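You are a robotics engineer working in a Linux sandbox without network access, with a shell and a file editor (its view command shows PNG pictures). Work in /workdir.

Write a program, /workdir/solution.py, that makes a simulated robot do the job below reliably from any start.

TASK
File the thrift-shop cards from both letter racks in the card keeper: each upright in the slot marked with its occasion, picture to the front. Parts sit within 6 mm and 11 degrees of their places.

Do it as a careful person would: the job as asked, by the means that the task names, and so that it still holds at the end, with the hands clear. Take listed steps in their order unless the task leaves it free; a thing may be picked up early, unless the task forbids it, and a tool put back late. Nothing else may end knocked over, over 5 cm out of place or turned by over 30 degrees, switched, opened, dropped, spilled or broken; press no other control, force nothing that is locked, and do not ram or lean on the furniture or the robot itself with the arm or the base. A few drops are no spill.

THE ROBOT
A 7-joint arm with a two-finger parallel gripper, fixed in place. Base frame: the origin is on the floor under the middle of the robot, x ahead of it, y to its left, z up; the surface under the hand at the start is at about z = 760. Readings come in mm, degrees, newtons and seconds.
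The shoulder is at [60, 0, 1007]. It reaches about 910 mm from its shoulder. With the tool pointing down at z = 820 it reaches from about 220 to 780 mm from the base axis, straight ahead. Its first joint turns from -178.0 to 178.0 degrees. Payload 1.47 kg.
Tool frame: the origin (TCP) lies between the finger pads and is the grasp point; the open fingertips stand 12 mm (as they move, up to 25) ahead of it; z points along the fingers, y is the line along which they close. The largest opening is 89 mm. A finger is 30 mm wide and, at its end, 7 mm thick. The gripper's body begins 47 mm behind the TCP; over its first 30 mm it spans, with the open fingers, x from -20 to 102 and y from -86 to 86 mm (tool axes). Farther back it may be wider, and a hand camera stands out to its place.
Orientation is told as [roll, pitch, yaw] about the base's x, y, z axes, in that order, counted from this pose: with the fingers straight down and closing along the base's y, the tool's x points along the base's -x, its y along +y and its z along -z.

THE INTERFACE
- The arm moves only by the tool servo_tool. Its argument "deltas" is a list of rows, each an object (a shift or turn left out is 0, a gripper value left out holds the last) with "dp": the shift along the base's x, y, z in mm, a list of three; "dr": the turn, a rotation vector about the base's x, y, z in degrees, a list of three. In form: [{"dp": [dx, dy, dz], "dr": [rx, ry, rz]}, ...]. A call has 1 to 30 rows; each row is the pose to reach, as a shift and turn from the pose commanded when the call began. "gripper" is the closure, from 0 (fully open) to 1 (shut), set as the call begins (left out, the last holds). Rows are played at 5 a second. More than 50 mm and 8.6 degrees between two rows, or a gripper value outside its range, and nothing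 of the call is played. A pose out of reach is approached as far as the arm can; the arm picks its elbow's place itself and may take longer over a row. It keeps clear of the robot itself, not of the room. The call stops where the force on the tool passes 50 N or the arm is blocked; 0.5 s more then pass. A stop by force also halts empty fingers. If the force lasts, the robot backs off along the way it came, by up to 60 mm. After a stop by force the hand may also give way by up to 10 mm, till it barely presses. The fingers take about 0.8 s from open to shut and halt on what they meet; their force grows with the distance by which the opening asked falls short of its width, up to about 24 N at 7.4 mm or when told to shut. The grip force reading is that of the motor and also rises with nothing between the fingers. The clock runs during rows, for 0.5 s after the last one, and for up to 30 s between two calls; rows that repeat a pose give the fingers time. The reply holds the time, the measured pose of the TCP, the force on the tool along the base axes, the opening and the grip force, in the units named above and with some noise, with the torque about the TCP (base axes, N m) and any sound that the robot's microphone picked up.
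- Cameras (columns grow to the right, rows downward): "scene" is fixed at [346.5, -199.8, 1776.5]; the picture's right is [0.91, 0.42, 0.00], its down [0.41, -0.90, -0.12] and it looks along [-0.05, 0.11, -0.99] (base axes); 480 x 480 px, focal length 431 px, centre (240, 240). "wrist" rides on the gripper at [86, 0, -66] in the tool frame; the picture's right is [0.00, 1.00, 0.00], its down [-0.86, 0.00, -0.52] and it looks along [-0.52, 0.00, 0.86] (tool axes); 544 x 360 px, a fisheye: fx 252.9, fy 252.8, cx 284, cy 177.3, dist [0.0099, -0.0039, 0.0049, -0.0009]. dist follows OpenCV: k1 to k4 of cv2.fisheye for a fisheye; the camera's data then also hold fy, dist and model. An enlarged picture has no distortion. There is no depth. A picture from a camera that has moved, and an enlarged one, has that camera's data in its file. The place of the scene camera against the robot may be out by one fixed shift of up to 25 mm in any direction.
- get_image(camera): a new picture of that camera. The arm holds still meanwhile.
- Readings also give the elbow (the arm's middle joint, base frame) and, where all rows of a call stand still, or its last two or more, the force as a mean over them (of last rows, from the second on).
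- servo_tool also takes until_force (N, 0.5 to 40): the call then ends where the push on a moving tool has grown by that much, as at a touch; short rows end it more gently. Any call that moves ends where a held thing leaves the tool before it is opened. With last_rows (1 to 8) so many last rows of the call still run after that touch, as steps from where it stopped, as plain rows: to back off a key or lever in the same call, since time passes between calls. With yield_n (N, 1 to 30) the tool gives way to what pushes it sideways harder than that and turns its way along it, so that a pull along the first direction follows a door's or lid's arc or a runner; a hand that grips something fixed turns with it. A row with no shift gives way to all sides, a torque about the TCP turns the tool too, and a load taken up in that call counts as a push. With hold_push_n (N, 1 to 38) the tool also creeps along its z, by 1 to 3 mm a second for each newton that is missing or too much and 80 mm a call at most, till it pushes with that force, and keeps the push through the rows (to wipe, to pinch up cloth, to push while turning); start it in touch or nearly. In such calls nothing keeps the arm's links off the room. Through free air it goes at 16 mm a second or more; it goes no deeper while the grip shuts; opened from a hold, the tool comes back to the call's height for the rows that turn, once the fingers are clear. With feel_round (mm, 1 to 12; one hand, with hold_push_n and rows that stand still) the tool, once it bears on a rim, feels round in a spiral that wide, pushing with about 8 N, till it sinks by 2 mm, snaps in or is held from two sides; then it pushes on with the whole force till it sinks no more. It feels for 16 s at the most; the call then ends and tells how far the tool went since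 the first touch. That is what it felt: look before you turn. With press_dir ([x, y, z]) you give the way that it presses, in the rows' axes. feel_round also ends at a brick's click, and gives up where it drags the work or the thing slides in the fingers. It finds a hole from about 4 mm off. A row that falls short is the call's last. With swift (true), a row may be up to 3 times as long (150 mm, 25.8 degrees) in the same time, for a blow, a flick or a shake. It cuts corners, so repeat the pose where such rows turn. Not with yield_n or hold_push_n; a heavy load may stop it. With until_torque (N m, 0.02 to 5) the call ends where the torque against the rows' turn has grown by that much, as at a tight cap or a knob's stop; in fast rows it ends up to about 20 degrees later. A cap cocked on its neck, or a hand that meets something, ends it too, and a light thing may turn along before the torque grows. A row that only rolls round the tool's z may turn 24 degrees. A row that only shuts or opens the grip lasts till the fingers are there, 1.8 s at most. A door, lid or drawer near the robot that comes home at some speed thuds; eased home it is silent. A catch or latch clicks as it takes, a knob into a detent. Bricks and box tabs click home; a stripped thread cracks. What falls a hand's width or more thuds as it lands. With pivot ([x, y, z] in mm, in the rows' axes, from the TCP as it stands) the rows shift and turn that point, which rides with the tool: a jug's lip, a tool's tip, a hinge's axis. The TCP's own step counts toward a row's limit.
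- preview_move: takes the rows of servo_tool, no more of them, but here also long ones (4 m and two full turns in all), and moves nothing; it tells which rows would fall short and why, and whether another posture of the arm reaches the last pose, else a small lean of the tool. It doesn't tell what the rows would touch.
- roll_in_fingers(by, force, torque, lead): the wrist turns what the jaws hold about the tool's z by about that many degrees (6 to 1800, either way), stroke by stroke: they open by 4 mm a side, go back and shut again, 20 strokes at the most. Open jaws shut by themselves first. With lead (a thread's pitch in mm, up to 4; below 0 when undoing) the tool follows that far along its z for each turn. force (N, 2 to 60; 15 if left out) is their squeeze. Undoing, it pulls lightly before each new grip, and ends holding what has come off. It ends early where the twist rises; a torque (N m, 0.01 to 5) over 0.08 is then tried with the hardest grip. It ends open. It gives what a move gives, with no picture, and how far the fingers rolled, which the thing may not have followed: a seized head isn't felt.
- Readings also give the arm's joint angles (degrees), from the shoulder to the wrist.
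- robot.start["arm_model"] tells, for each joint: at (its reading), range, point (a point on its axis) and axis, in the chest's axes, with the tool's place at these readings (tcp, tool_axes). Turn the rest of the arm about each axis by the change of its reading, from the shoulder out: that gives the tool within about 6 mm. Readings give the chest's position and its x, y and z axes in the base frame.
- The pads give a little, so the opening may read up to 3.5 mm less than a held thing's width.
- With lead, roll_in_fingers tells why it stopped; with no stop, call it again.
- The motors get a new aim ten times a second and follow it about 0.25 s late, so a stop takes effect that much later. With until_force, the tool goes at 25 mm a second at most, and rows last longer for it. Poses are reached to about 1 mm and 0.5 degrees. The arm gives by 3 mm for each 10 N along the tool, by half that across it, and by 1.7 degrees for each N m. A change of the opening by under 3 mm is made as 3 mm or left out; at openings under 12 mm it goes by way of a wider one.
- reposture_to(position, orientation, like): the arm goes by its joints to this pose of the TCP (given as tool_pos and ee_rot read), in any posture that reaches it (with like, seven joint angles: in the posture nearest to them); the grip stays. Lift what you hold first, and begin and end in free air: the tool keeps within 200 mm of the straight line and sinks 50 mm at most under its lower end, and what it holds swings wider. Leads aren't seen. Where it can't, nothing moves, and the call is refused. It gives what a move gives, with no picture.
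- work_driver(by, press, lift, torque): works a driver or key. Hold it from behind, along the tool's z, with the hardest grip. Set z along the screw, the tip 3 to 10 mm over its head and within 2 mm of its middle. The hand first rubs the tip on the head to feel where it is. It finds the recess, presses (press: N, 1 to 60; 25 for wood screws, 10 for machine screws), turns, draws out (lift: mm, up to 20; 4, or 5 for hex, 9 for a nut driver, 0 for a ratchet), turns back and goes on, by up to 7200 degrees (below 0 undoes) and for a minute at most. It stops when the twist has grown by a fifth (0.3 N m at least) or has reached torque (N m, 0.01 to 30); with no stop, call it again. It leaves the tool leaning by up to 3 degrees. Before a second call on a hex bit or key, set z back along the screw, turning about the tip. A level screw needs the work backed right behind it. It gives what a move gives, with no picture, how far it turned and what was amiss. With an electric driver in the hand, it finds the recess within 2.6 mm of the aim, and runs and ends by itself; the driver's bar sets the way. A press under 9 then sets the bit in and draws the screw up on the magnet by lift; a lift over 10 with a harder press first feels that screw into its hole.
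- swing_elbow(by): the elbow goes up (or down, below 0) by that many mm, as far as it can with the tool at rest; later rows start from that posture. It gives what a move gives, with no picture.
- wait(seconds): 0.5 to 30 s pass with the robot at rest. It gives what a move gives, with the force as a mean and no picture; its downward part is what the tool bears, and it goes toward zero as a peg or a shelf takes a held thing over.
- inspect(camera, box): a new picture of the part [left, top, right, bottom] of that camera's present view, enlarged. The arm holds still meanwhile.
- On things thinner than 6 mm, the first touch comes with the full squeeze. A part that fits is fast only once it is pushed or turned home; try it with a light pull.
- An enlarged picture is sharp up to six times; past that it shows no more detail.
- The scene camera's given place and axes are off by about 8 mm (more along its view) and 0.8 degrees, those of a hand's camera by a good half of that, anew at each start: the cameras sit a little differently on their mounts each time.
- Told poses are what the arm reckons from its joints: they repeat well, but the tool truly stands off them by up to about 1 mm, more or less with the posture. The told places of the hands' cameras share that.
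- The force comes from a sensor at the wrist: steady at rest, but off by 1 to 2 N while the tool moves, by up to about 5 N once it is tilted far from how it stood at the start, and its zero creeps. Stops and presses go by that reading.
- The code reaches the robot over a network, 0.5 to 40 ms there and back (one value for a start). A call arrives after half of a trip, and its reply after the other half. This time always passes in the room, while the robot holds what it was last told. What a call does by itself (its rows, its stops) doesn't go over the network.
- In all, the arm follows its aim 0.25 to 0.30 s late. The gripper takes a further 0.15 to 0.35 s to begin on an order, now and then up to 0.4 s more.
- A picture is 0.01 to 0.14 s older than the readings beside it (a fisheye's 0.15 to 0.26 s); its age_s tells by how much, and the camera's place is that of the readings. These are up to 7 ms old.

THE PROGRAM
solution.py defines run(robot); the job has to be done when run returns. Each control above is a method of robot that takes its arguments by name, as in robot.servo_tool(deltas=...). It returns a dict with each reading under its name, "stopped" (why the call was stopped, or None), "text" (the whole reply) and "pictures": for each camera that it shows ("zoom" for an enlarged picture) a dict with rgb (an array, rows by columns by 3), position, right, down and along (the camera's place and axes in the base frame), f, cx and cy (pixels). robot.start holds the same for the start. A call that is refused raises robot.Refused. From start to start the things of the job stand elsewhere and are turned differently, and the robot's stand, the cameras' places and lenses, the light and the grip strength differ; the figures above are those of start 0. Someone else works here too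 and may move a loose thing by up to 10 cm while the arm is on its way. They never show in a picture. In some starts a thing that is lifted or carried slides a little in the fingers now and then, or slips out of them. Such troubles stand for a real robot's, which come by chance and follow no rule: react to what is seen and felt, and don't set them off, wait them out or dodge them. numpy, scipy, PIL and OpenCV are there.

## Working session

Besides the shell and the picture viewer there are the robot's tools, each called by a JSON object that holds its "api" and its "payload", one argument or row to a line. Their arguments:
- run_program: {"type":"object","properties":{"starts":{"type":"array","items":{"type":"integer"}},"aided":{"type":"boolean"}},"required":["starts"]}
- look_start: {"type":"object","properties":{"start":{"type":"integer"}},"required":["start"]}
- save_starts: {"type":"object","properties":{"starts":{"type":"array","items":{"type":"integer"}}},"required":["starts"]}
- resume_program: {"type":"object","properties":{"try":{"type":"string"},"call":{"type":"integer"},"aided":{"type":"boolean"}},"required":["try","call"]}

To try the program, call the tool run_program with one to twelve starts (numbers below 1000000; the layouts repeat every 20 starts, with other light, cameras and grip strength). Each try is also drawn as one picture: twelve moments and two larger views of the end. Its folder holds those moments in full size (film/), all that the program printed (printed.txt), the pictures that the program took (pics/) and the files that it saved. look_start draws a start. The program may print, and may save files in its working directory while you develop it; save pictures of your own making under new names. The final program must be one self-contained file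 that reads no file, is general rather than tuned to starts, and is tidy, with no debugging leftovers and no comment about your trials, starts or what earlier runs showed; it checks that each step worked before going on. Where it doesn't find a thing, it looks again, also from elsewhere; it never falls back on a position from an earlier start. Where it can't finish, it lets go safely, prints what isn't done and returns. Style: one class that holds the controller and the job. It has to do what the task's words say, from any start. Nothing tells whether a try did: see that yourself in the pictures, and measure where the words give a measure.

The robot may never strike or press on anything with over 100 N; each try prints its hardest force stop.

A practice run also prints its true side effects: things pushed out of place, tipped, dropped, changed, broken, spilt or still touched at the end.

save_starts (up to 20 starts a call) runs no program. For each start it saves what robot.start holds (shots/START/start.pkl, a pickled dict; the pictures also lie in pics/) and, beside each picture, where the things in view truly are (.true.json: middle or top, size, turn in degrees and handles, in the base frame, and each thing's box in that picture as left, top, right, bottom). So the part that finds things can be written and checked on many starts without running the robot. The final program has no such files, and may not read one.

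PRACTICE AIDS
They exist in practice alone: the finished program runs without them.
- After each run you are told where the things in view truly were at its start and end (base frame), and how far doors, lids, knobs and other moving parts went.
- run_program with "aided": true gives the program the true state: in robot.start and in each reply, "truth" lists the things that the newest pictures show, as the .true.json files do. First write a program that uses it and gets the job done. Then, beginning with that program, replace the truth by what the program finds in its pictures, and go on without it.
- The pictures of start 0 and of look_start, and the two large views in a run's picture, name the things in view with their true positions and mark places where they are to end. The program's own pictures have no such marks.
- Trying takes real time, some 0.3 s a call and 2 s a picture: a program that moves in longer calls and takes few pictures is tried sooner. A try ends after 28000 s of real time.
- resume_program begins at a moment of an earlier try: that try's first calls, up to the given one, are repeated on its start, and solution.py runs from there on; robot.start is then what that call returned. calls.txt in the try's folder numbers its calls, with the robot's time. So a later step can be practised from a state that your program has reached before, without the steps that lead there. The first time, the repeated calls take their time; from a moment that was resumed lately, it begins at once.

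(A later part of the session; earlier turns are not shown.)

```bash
        ends = ends[np.argsort(-np.linalg.norm(ends[:, 1] - ends[:, 0], axis=1))[:200]] + 0.5
        return self.unit(np.insert(ends - (view["cx"], view["cy"]), 2, view["f"], axis=2)) @ view["pose"][:3, :3].T

    def find_lines(self, views, cards):
        """Straight edges in space that two views locate and the rest confirm, as pairs of ends."""
        sights = [(view["pose"][:3, 3], self.segment_rays(view)) for view in views]
        found = []
        for index, (eye, rays) in enumerate(sights):
            eyes = np.concatenate([np.tile(at, (len(seen), 1)) for at, seen in sights[:index] + sights[index + 1:]])
            mates = np.concatenate([seen for _, seen in sights[:index] + sights[index + 1:]])
            normals = np.cross(mates[:, 0], mates[:, 1])
            depths = (normals * (eyes - eye)).sum(1)[:, None] / (np.einsum("aek,bk->abe", rays, normals) + 1e-12)
            ends = eye + depths[..., None] * rays[:, None]
            miss = np.linalg.norm(self.unit(ends.mean(2) - eyes) - mates.mean(1), axis=-1)
            length = np.linalg.norm(ends[:, :, 1] - ends[:, :, 0], axis=-1)
            likely = ((miss < 0.7 * np.linalg.norm(mates[:, 1] - mates[:, 0], axis=1)) & (12 < length) & (length < 135)
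                      & (abs(ends[..., 2] - TABLE_Z - 95) < 100).all(-1))
            ends, segments = ends[likely], np.nonzero(likely)[0]
            scores = self.rate_lines(views, np.linspace(ends[:, 0], ends[:, 1], 10, axis=1)[:, 1:-1], cards)
            order = np.argsort(-scores)
            best = order[np.unique(segments[order], return_index=True)[1]]
            found.append(ends[best[scores[best] > 0.06]])
        return np.concatenate(found)

    def corner_poses(self, lines):
        """The poses of cards that have one of these lines for a side and another for an end."""
        middles, ways = lines.mean(1), self.unit(lines[:, 1] - lines[:, 0])
        side, end = np.nonzero(abs(ways @ ways.T) < 0.07)
        gap = middles[end] - middles[side]
        up, left = (ways[line] * np.sign((gap * ways[line]).sum(1, keepdims=True)) for line in (side, end))
        back = self.unit(np.cross(up, left))
        poses = np.tile(np.eye(4), (len(gap), 1, 1))
        poses[:, :3, :3] = np.stack([back, np.cross(-up, back), -up], 2)
        local = np.einsum("ni,nij->nj", gap, poses[:, :3, :3])
        poses[:, :3, 3] = middles[side] - up * local[:, 2:] + poses[:, :3, 1] * CARD_WIDTH / 2
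        return poses[(abs(local) < (2.5, CARD_WIDTH - 5, CARD_HEIGHT - 5)).all(1)]

    def fit_fallen(self, views, card, name, cards):
        """Fits a pose to a card's outline and turns it to suit the print: the pose and both scores."""
        random = np.random.default_rng(0)
        for size in (2.5, 2, 1.5, 1, 0.7, 0.5, 0.3):
            steps = random.normal(0, size, (120, 6)) * (random.random((120, 6)) < 0.6)
            poses = np.array([card] + [card @ self.pose(MIDDLE + step[:3], step[3:]) @ self.pose(-MIDDLE)
                                       for step in steps])
            scores = self.rate_outlines(views, poses, cards)
            card = poses[np.argmax(scores)]
        poses = [card] + [card @ self.turned(np.eye(4), MIDDLE, turn) for turn in 180 * np.eye(3)]
        prints = [self.rate_print(views, pose, name, cards) for pose in poses]
        self.note("fallen", self.apply(card, MIDDLE), scores.max(), np.array(prints))
        return poses[np.argmax(prints)], scores.max(), max(prints)

    def look_around(self, point, height, points, shifts):
        """Pictures of some points from places about one."""
        back, left, _ = self.apply(np.linalg.inv(self.keeper), point)
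        level = self.at_height(self.keeper @ self.pose((back, left, 0)), 70)
        yaw = 90 if self.reading["joint angles"][6] > 0 else -90
        views = []
        for shift in shifts:
            self.travel(self.overlook(level @ self.pose((*shift, 0)), yaw, height), gripper=0.0)
            views.append(self.look(points, margin=8))
        return views

    def standing_cards(self, views):
        """The filed and the racked cards, each at the lean that the views show."""
        cards = []
        for seat in [self.slot(name) for name in self.filed] + sum(self.racked.values(), []):
            pivot = self.apply(seat, (0, 0, RACK_DEPTH / 2))
            poses = np.array([self.turned(seat, pivot, seat[:3, 1] * lean) for lean in np.arange(-7, 7.1, 0.5)])
            cards.append(poses[np.argmax(self.rate_outlines(views, poses, []))])
        return cards

    def find_fallen(self, name, point):
        """Looks for a card about a point: its pose and those of the standing cards, or None."""
        area = self.apply(self.pose((*point[:2], TABLE_Z + 70), (0, 0, self.heading(self.keeper))),
                          [(back, left, 0) for back in (-150, 150) for left in (-150, 150)])
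        views = self.look_around(point, 260, area, WIDE_VIEWS)
        cards = self.standing_cards(views)
        poses = self.corner_poses(self.find_lines(views, cards))
        poses = poses[np.argsort(-self.rate_outlines(views, poses, []))[:3000]]
        taken, fits = [self.apply(card, MIDDLE) for card in cards], []
        for pose in poses[np.argsort(-self.rate_outlines(views, poses, cards))]:
            if len(fits) < 8 and all(np.linalg.norm(self.apply(pose, MIDDLE) - at) > 9 for at in taken):
                taken.append(self.apply(pose, MIDDLE))
                fits.append(self.fit_fallen(views, pose, name, cards))
        for card, _, _ in sorted(fits, key=lambda fit: -sum(fit[1:]))[:3]:
            close = self.look_around(self.apply(card, MIDDLE), 160, self.apply(card, CORNERS), CLOSE_VIEWS)
            card, outline, match = self.fit_fallen(close, card, name, cards)
            if outline + match > 0.5:
                return card, cards
        return None

    # ----------------------------------------------------------------- planning

    def slot(self, name):
        return self.keeper @ self.pose(SLOTS[self.slot_of[name]])

    def seat_of(self, card):
        """Where a card that leans in a slot would stand upright in its middle; any other stays."""
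        corners = self.apply(card, CORNERS)
        if abs(card[2, 0]) > 0.2 or (self.ground(corners) - corners[:, 2]).max() < RACK_DEPTH / 2:
            return card
        normal = self.unit(card[:3, 0] * (1, 1, 0))
        pivot = corners[np.argmin(corners[:, 2])] + self.uphill(card) * RACK_DEPTH / 2
        return self.turned(card, pivot, np.degrees(np.cross(card[:3, 0], normal)))

    def uphill(self, card):
        return self.unit((0, 0, 1) - card[2, 0] * card[:3, 0])

    def astride(self, card, seat, grip):
        """The grip's pose on the seat, shifted to where the card leans."""
        return self.pose(self.apply(card - seat, grip[:3, 3])) @ seat @ grip

    def choose_grip(self, seat, name, side):
        """The plainest grip with which the arm reaches both the card's seat and its slot, or None."""
        for offset, slant in GRIPS:
            grip = self.grip_pose(side, offset, slant)
            poses = (seat @ self.pose((RACK_LEAN, 0, DRAW)) @ grip, self.raised(self.slot(name), 45) @ grip)
            if max(map(self.stretch, poses)) <= REACH + 6:
                self.note("grip", offset, slant)
                return grip
        return None

    def obstacles(self, about, cards):
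        """Points on these cards and on the ground about a pose."""
        axis = np.arange(-220, 221, 6.0)
        grid = about[:3, 3] + np.stack(np.meshgrid(axis, axis, 0), -1).reshape(-1, 3)
        grid[:, 2] = self.ground(grid)
        blocks = grid[grid[:, 2] > TABLE_Z]
        return np.concatenate([grid, blocks - (0, 0, 10), blocks - (0, 0, 20), *(self.apply(c, SHEET) for c in cards)])

    def clearance(self, tool, opening, points, parts=FINGERS + BODY):
        """How far the hand keeps from these points."""
        local = self.apply(np.linalg.inv(tool), points)
        x, y, z = local[local[:, 2] < FINGER_TIP + 10].T
        return min(np.max([low - x, x - high, abs(y) - width - growth * opening, z - front], 0).min(initial=10)
                   for low, high, width, growth, front in parts)

    def edge_grips(self):
        """Grips all round a card: the frame in the middle of the pinch, its depth and its area."""
        for angle in range(-180, 180, 15):
            frame = self.pose(MIDDLE, (angle, 0, 0))
            _, across, out = self.apply(np.linalg.inv(frame), SHEET).T
            for offset, depth in itertools.product(range(-70, 71, 10), (11, 16, 24, 33)):
                strip = out[abs(across - offset) < 15]
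                area = 16 * np.count_nonzero(strip > strip.max(initial=-99) - depth + 2)
                if area > 170:
                    yield angle, frame @ self.pose((0, offset, strip.max() - depth / 2)), depth, area

    def grasps(self, card, cards):
        """The best clear grasp of a fallen card from each way. A lying card is scooped by a steeper tool."""
        seat, lying = self.seat_of(card), abs(card[2, 0]) > 0.7
        points, sheet = self.obstacles(card, cards), self.apply(card, SHEET)
        best = {}
        for (angle, frame, depth, area), side, scoop in itertools.product(
                self.edge_grips(), (1, -1), (0, 15, 30, 45) if lying else (0,)):
            hand = self.pose((0, 0, FINGER_TIP - depth / 2 + GRIP_DEPTH - CARD_HEIGHT)) @ self.grip_pose(side)
            astride = self.astride(card, seat, frame @ self.pose(turn=(0, np.sign(card[2, 0]) * scoop, 0)) @ hand)
            if astride[2, 2] > -0.6 or self.stretch(astride) > REACH + 6:
                continue
            opening = 10 + depth * np.sin(np.radians(scoop))
            pinch = self.raised(astride, 12) if scoop else seat @ frame @ hand
            ahead = astride @ self.pose((0, 0, -DRAW))
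            room = min(self.clearance(astride, opening, points), self.clearance(astride, opening, sheet, BODY))
            if room > 1.5:
                room = min(room, self.clearance(pinch, opening, points),
                           *(self.clearance(self.raised(ahead, rise), opening, sheet) for rise in (0, 25, 50)))
            merit = min(room, 5) + min(area, 600) / 150 - scoop / 15 - 3 * astride[2, 2]
            if room > 1.5 and merit > best.get((angle, side, scoop), {"merit": -99})["merit"]:
                best[angle, side, scoop] = dict(merit=merit, grip=frame @ hand, scoop=scoop, opening=opening,
                                                astride=astride, pinch=pinch, angle=angle, depth=depth, room=room,
                                                pull=DRAW * (np.eye(3)[2] if lying else self.uphill(seat)))
        return list(best.values())

    def stances(self, name, turn):
        """Where a card can stand, turned so far in its plane: a place on a slot's floor and its pose there."""
        if turn == 0:
            yield self.slot(name), np.eye(4)
            return
        taken = [self.slot_of[other] for other in self.filed]
        free = [index for index in range(len(SLOTS)) if index not in taken]
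        for index, facing, sign in itertools.product(free, (0, 180), (1, -1)):
            card = self.pose(turn=(0, 0, facing)) @ self.pose(turn=(sign * turn, 0, 0))
            corners = self.apply(card, CORNERS)
            low = corners[:2].mean(0) + (0, 0, -CARD_HEIGHT) if turn == 180 else corners[np.argmin(corners[:, 2])]
            way = 0 if turn == 180 else np.sign(corners[:, 1].mean() - low[1])
            left = way * (SLOT_LENGTH / 2 - KEEPER_DEPTH / np.tan(np.radians(abs(90 - turn) - 2)))
            if way * SLOTS[index, 1] >= 0 or (index + 6) % 12 in free:
                yield self.keeper @ self.pose(SLOTS[index] + (0, left, 0)), self.pose(-low) @ card

    def choose_stance(self, name, grip, turns, points):
        """The first of these turns at which the hand can stand a card in a slot: it, the place and the hold."""
        for turn in turns:
            options = [(self.clearance(place @ card @ grip, RELEASE_OPENING + 4, points), place, card @ grip)
                       for place, card in self.stances(name, turn)
                       if (card @ grip)[2, 2] < -0.6 and self.stretch(place @ card @ grip) < REACH]
            for room, place, hold in sorted(options, key=lambda option: -option[0])[:4]:
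                if room > 1.5 and self.reaches(place @ hold):
                    return turn, place, hold
        return None

    def plan(self, name, card, cards):
        """The best way to take a fallen card and stand it in a slot: the grasp and the stance, or None."""
        points, best = self.obstacles(self.keeper, cards), (-99, None)
        for grasp in sorted(self.grasps(card, cards), key=lambda grasp: abs(grasp["angle"]) / 15 - grasp["merit"]):
            turns = [turn for turn in STANCES[bool(grasp["scoop"]):] if grasp["merit"] - turn / 15 > best[0]]
            ahead = grasp["astride"] @ self.pose((0, 0, -DRAW))
            if turns and self.reaches(ahead, grasp["astride"], self.pose(grasp["pull"]) @ grasp["pinch"]):
                stance = self.choose_stance(name, grasp["grip"], turns, points)
                if stance:
                    best = (grasp["merit"] - stance[0] / 15, (grasp, stance))
        return best[1]

    # ---------------------------------------------------------------------- job

    def look_at_card(self, top, side, back, left, up):
        """A picture of a standing card, with the TCP this far from the middle of its top edge."""
        tool = top @ self.pose((back, side * left, up + GRIP_DEPTH - CARD_HEIGHT)) @ self.grip_pose(side)
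        self.travel(self.within_reach(tool, top[:3, 3]), gripper=1 - PICK_OPENING / FULL_OPENING)
        return self.look(self.apply(top, CORNERS * (1, 1, 0.83) - (5, 0, 0.83 * CARD_HEIGHT)), margin=25)

    def examine(self, top, side, play):
        """Looks at a standing card from the front and from above: its pose and its occasion, or None."""
        views = [self.look_at_card(top, side, -70, -25, 95), self.look_at_card(top, side, 0, 0, 60)]
        card, scores = self.fit_card(views, top, side, play)
        title = scores[-1, 0] > 0.2 and self.read_title(views[0], card)
        if not title:
            return None
        name, left = title
        card = card @ self.pose((0, left, 0))
        self.faces.setdefault(name, self.print_on(views[0], card))
        return card, name

    def let_go(self):
        self.set_opening(max(RELEASE_OPENING, self.reading["opening"]))
        self.move(self.aim @ self.pose((0, 0, -DRAW)), 8)

    def pick(self, astride, pinch, opening, pull, force):
        """Goes astride a card, pinches it and draws it out; tells whether it is in the hand."""
        self.set_opening(opening)
        if (self.move(astride @ self.pose((0, 0, -DRAW)), 10, until_force=4) and self.move(astride, 5, until_force=3)
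                and self.move(pinch, 4)):
            unloaded = self.reading["ft_force"][2]
            self.set_opening(0)
            drawn = self.holding() and self.move(self.pose(pull) @ pinch, 5, until_force=force)
            if drawn and self.holding() and unloaded - self.reading["ft_force"][2] < 2:
                return True
            if self.holding():
                self.move(pinch, 3, until_force=6)
        self.let_go()
        return False

    def carry(self, card, hold, **options):
        """Takes the held card's foot to a pose; tells whether it got there, still held."""
        return self.holding() and self.move(self.within_reach(card @ hold, card[:3, 3]), **options) and self.holding()

    def carry_over(self, place, hold):
        """Takes the held card up, clear of all others, and over a place."""
        return (self.carry(self.at_height(self.aim @ np.linalg.inv(hold), CARRY_HEIGHT), hold)
                and self.carry(self.at_height(place, CARRY_HEIGHT), hold))

    def stand(self, place, hold):
        """Feels the held card down into a slot and leaves it against the back wall; tells whether it went in."""
        if (self.carry_over(place, hold) and self.carry(self.raised(place, 80), hold, step=5, until_force=3)
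                and self.carry(self.raised(place, KEEPER_DEPTH + 10), hold, step=5, until_force=3)
                and self.move(self.raised(place, 6) @ hold, 2, until_force=2.5)):
            self.move(self.raised(place, -8) @ hold, 1, until_force=2)
        if not self.holding():
            return False
        gap = (np.linalg.inv(place) @ self.tool() @ np.linalg.inv(hold))[2, 3]
        self.note("depth", gap)
        if gap > 13:
            self.move(self.raised(self.aim, 15))
            return False
        rest = place @ self.pose((2, 0, gap), (0, 0.6, 0)) @ hold
        self.play([self.raised(self.aim, 1.5)] * 2 + [self.raised(rest, 1.5)] * 2 + [self.raised(rest, 0.3)] * 2)
        self.let_go()
        return True

    def swing_over(self, place, hold):
        """Lifts the held card high and turns it as it is to stand at a place."""
        return all(self.holding() and self.move(pose) for pose in (self.above(self.aim), self.above(place @ hold)))

    def put_aside(self, name, grip, cards):
        """Stands a card that is still held on a corner in a free slot, or else lays it on the keeper."""
        stance = self.holding() and self.choose_stance(name, grip, STANCES[1:], self.obstacles(self.keeper, cards))
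        if stance and self.swing_over(*stance[1:]) and self.stand(*stance[1:]):
            return
        if self.holding():
            self.move(self.at_height(self.aim, 0), 5, until_force=2.5)
            self.let_go()

    def insert(self, name, grip, side):
        """Measures how the card is held and stands it in its slot; tells whether it went in."""
        hold = grip
        for nudge in (0, 0, 2, -2, 4, -4):
            if not self.carry_over(self.keeper @ self.pose((0, side * 35, 0)), grip):
                break
            self.check_keeper(side)
            self.note("keeper", self.keeper)
            seen = self.measure_hold(grip, side)
            hold = hold if seen is None else seen
            if self.stand(self.slot(name) @ self.pose((0, nudge, 0)), hold):
                return True
        return False

    def straighten(self, card, name, side):
        """Pushes a leaning card's top to just past upright with the open fingers."""
        grip = self.pose((0, 0, GRIP_DEPTH + FINGER_TIP - 9)) @ self.grip_pose(side)
        slot = self.slot(name)
        lean = self.apply(np.linalg.inv(slot) @ card, 2 * MIDDLE)[0]
        start, end = (slot @ self.pose((back, 0, 0)) @ grip
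                      for back in (lean, -np.sign(lean) * (RELEASE_OPENING / 2 + 3)))
        self.set_opening(RELEASE_OPENING)
        if self.move(self.raised(start, 20)) and self.move(start, 4, until_force=2):
            self.move(end, 2, until_force=3)
        self.move(self.raised(self.aim, DRAW), 8)

    def check_filed(self, name):
        """Tells whether this occasion's card stands in its slot, and straightens it if it leans."""
        side = 1 if self.reading["joint angles"][6] < 0 else -1
        slot = self.slot(name)
        self.filed.discard(name)
        for attempt in range(3):
            card, title = self.examine(self.top_of(slot), side, 14) or (None, None)
            if title != name:
                self.filed.discard(name)
                return False
            self.filed.add(name)
            lean = self.apply(np.linalg.inv(slot) @ card, 2 * MIDDLE)[0]
            self.note("lean", lean)
            if abs(lean) < 7.5 or attempt == 2:
                return True
            self.straighten(card, name, side)

    def retrieve(self, name, points):
        """Finds a card that went astray near one of these points and files it; tells whether it is filed."""
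        for _ in range(7):
            found = next(filter(None, (self.find_fallen(name, point) for point in points)), None)
            if not found:
                return False
            card, cards = found
            points = [self.apply(card, MIDDLE), self.keeper[:3, 3]]
            if np.linalg.norm(self.apply(card - self.slot(name), CORNERS), axis=1).max() < 16:
                return self.check_filed(name)
            plan = self.plan(name, card, cards)
            if not plan:
                if not self.drag(name, card, cards):
                    return False
                continue
            grasp, (turn, place, hold) = plan
            self.note("plan", {k: grasp[k] for k in ("merit", "angle", "depth", "room", "scoop")}, turn, place)
            self.travel(self.above(grasp["astride"] @ self.pose((0, 0, -DRAW))))
            if self.pick(grasp["astride"], grasp["pinch"], grasp["opening"], grasp["pull"], 8):
                stood = self.swing_over(place, hold) and any(self.stand(place @ self.pose((0, nudge, 0)), hold)
                                                             for nudge in (0, 3, -3, 6, -6))
                if not stood:
                    self.put_aside(name, grasp["grip"], cards)
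                points.insert(0, self.aim[:3, 3])
                if turn == 0 and self.check_filed(name):
                    return True
            self.move(self.above(self.aim))
        return False

    def drag(self, name, card, cards):
        """Drags a lying card by a fingertip till it juts out to be scooped; tells whether there was a way."""
        if abs(card[2, 0]) < 0.9:
            return False
        points = self.obstacles(card, cards)
        for length, angle in itertools.product((25, 40, 60, 90), range(0, 360, 45)):
            shift = card[:3, :3] @ self.apply(self.pose(turn=(angle, 0, 0)), (0, 0, length))
            moved = self.pose(shift) @ card
            track = np.linspace(self.apply(card, MIDDLE) - self.unit(shift) * 12, self.apply(moved, MIDDLE)
                                + self.unit(shift) * 12, 8)
            swept = [abs(self.apply(np.linalg.inv(self.pose(shift * share) @ card), points - (0, 0, 6)) - MIDDLE)
                     for share in (0.5, 1)]
            if (shift[2] > 2 or (track[:, 2] - self.ground(track)).max() > 10
                    or any((near < CORNERS[2] - MIDDLE + (3, 0, 0)).all(1).any() for near in swept)):
                continue
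            for side in (1, -1):
                tool = self.pose(track[0] + (0, 0, FINGER_TIP + 10), (0, 0, self.heading(self.keeper)))
                tool[:3, :3] = tool[:3, :3] @ self.grip_pose(side)[:3, :3]
                ends = (tool, self.pose(shift) @ tool)
                if (min(self.clearance(end, 0, points) for end in ends) > 2 and self.reaches(*ends)
                        and self.plan(name, moved, cards)):
                    self.note("drag", shift)
                    self.travel(self.above(tool), gripper=1.0)
                    if self.move(tool, 10, until_force=4):
                        self.move(self.raised(tool, -16), 1.5, until_force=2)
                        self.play(self.path(self.pose(shift) @ self.aim, 2.5), hold_push_n=2.5)
                    self.aim = self.tool()
                    self.move(self.above(self.aim))
                    return True
        return False

    def file_card(self, card, name, side):
        """Takes a card from its rack to its slot; tells whether all went as planned."""
        seat = self.seat_of(card)
        grip = self.choose_grip(seat, name, side)
        if grip is None:
            return False
        self.racked[side] = [other for other in self.racked.get(side, [])
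                             if np.linalg.norm(other[:3, 3] - seat[:3, 3]) > RACK_PITCH / 2]
        if not self.pick(self.astride(card, seat, grip), seat @ grip, PICK_OPENING, (0, 0, DRAW), 3):
            seen = self.examine(self.top_of(seat) @ self.pose((RACK_LEAN / 2, 0, 0)), side, 20)
            if not seen or seen[1] != name:
                self.retrieve(name, [seat[:3, 3]])
            return False
        if self.insert(name, grip, side) and self.check_filed(name):
            return True
        self.put_aside(name, grip, [self.slot(other) for other in self.filed])
        points = [self.aim[:3, 3], self.keeper[:3, 3], seat[:3, 3]]
        self.let_go()
        self.retrieve(name, points)
        return False

    def missing(self):
        return [name for name in TITLES if name not in self.filed]

    def empty_rack(self, place, side):
        """Files the cards that stand about a place, and looks afresh after each setback."""
        setbacks = [0] * len(RACK_TOPS)
        while self.missing():
            for step, (score, top) in enumerate(self.survey(place, side)):
                if score < 0.1 or setbacks[step] >= 3 or not self.missing():
                    continue
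                seen = self.examine(top, side, 6)
                if (seen or score > 0.35) and not (seen and self.file_card(*seen, side)):
                    setbacks[step] += 1
                    break
            else:
                return

    def run(self):
        if not self.find_keeper():
            print("Not done: the card keeper was not found.")
            return
        for back, left in RACK_PLACES:
            places = [(self.keeper @ self.pose((back, side * left, 0)), side) for side in (1, -1)]
            places = [(place, 1 if self.bearing(place) < self.heading(self.keeper) else -1) for place, _ in places]
            places.sort(key=lambda place: np.linalg.norm(place[0][:3, 3] - self.shoulder))
            if self.missing():
                self.survey(*places[1])
            for place in places:
                self.empty_rack(*place)
        for name in sorted(self.filed, key=self.slot_of.get):
            if not self.check_filed(name):
                self.retrieve(name, [self.slot(name)[:3, 3]])
        self.travel(self.overlook(self.keeper, 90 if self.reading["joint angles"][6] > 0 else -90, 280))
        print("Not filed: " + ", ".join(self.missing()) if self.missing() else "All cards are filed.")


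def run(robot):
    CardFiler(robot).run()
'''
e.sub('import cv2\n','import itertools\n\nimport cv2\n')
e.sub('''TOOL_DOWN = np.diag''','''WIDE_VIEWS = ((110, 0), (0, 90), (0, 0), (0, -90), (-70, -70), (-130, 0), (-70, 70))   # behind and beside a place
CLOSE_VIEWS = ((150, 0), (60, 70), (0, -70), (-80, 60), (-150, 0))
TOOL_DOWN = np.diag''')
e.save()
E
python3 /tmp/e.py; grep -n "side = " dev/main.py dev/main_v1.py; grep -h "" runs/010_start25/moves.txt | awk 'NR%25==0' | cut -c1-220
```

```text
dev/main.py:626:            inside = abs(eye + share[..., None] * (local - eye)) < CORNERS[2] - MIDDLE + 1
dev/main.py:989:        side = 1 if self.reading["joint angles"][6] < 0 else -1
dev/main_v1.py:675:        side = 1 if self.bearing(place) < self.heading(self.keeper) else -1
71.2 12 {'until_force': 2} [384.5, -91.9, 883.2] [-0.1, 0.2, 90.0] err [-0.49  0.26 -5.5 ] [0.13 0.13 0.03] [-0.2, 0.1, 0.0] 0.9 [16.3, -22.3, -32.0, 150.6, -15.5, 49.5, 86.5] 287 stopped in row 6: the force on the tool 
125.5 5 {'gripper': 0.797752808988764} [421.4, 207.1, 964.3] [-0.1, -0.1, 85.9] err [ 0.39  0.58 -0.38] [ 0.1  -0.1   0.16] [0.0, -0.2, -0.4] 18.0 [25.3, -9.9, 4.3, 128.1, 0.8, 61.6, 123.2] 397 None
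180.9 5 {} [438.3, 207.2, 1059.8] [-0.1, 0.0, 86.9] err [0.06 0.09 0.12] [ 0.1  -0.   -0.34] [0.0, 0.2, -0.4] 0.9 [20.4, -9.5, 7.6, 111.9, 1.2, 77.5, 120.8] 465 None
240.7 17 {'until_force': 2.5} [504.7, 12.0, 887.6] [0.1, 0.2, 90.2] err [0.74 0.01 0.07] [-0.15 -0.01 -0.13] [0.2, -0.2, -0.5] 0.9 [8.5, 1.3, -6.8, 129.3, -0.1, 49.5, 91.5] 390 None
298.0 25 {'gripper': 0.0} [460.2, -342.5, 1077.2] [0.0, 0.1, -90.1] err [-0.04 -0.02 -0.28] [-0.    0.1   0.16] [0.2, -0.2, -0.3] 88.7 [0.5, 13.9, -48.1, 86.5, 10.4, 84.3, -137.7] 551 None
353.9 11 {'until_force': 3} [387.0, -304.6, 887.0] [0.1, 0.0, -93.1] err [-0.2   0.56 -0.01] [-0.1   0.   -0.24] [0.0, -0.3, -0.4] 18.0 [0.0, 2.1, -43.2, 129.3, 1.9, 49.1, -131.3] 391 None
408.5 3 {} [428.7, -5.2, 1057.9] [0.0, 0.2, -90.2] err [-0.15 -0.84  0.29] [-0.   0.2  0.2] [-0.2, -0.2, -0.5] 0.9 [9.9, -21.8, -9.0, 123.3, -3.2, 78.3, -87.6] 418 None
468.2 6 {} [356.2, -93.1, 884.2] [0.2, 0.8, -89.9] err [-0.09 -0.84  0.5 ] [ 0.08  0.17 -0.08] [-0.9, 0.0, 0.2] 0.9 [9.2, -27.8, -27.4, 155.1, -15.0, 51.0, -95.9] 266 None
```

```bash
cd /workdir; ls; ls dev runs; wc -l dev/main.py; cat dev/mk.sh
```

```text
dev
pics
runs
shots
solution.py
start0
summ.py
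summ.txt
dev:
aided.py
base.py
bias.py
built.py
cal.py
drop.py
edit.py
exp1.py
faces.py
faces0.pkl
faces0.py
faces1.py
faces2.py
geo.py
labels.pkl
labels.py
main.py
main_v1.py
mk.sh
mktables.py
mont.py
off.py
plan.py
sf.py
show.py
stray.py
stray2.py
strays.pkl
sum.py
tables.py
tcal.py
tguess.py
thold.py
thold2.py
track.py
vex.py
wrap.py

runs:
002_start1
003_start0
004_start0
005_start1
005_start2
005_start3
005_start4
005_start5
005_start6
005_start7
005_start8
006_start0
007_start0
008_start0
008_start14
008_start2
009_start10
009_start16
009_start2
009_start3
009_start6
009_start8
010_start21
010_start24
010_start25
010_start27
010_start29
010_start31
010_start32
010_start33
010_start35
010_start37
010_start38
010_start39
011_start40
011_start41
011_start42
011_start43
011_start44
011_start45
011_start46
011_start47
011_start48
011_start49
011_start50
011_start51
012_start0
013_start0
1122 dev/main.py
#!/bin/bash
# mk.sh [final]
cd /workdir
python3 - <<'P'
s=open('dev/main.py').read().replace('#TABLES#\n',open('dev/tables.py').read())
open('dev/built.py','w').write(s)
P
if [ "$1" = final ]; then cp dev/built.py solution.py; else cat dev/built.py dev/wrap.py > solution.py; fi
```

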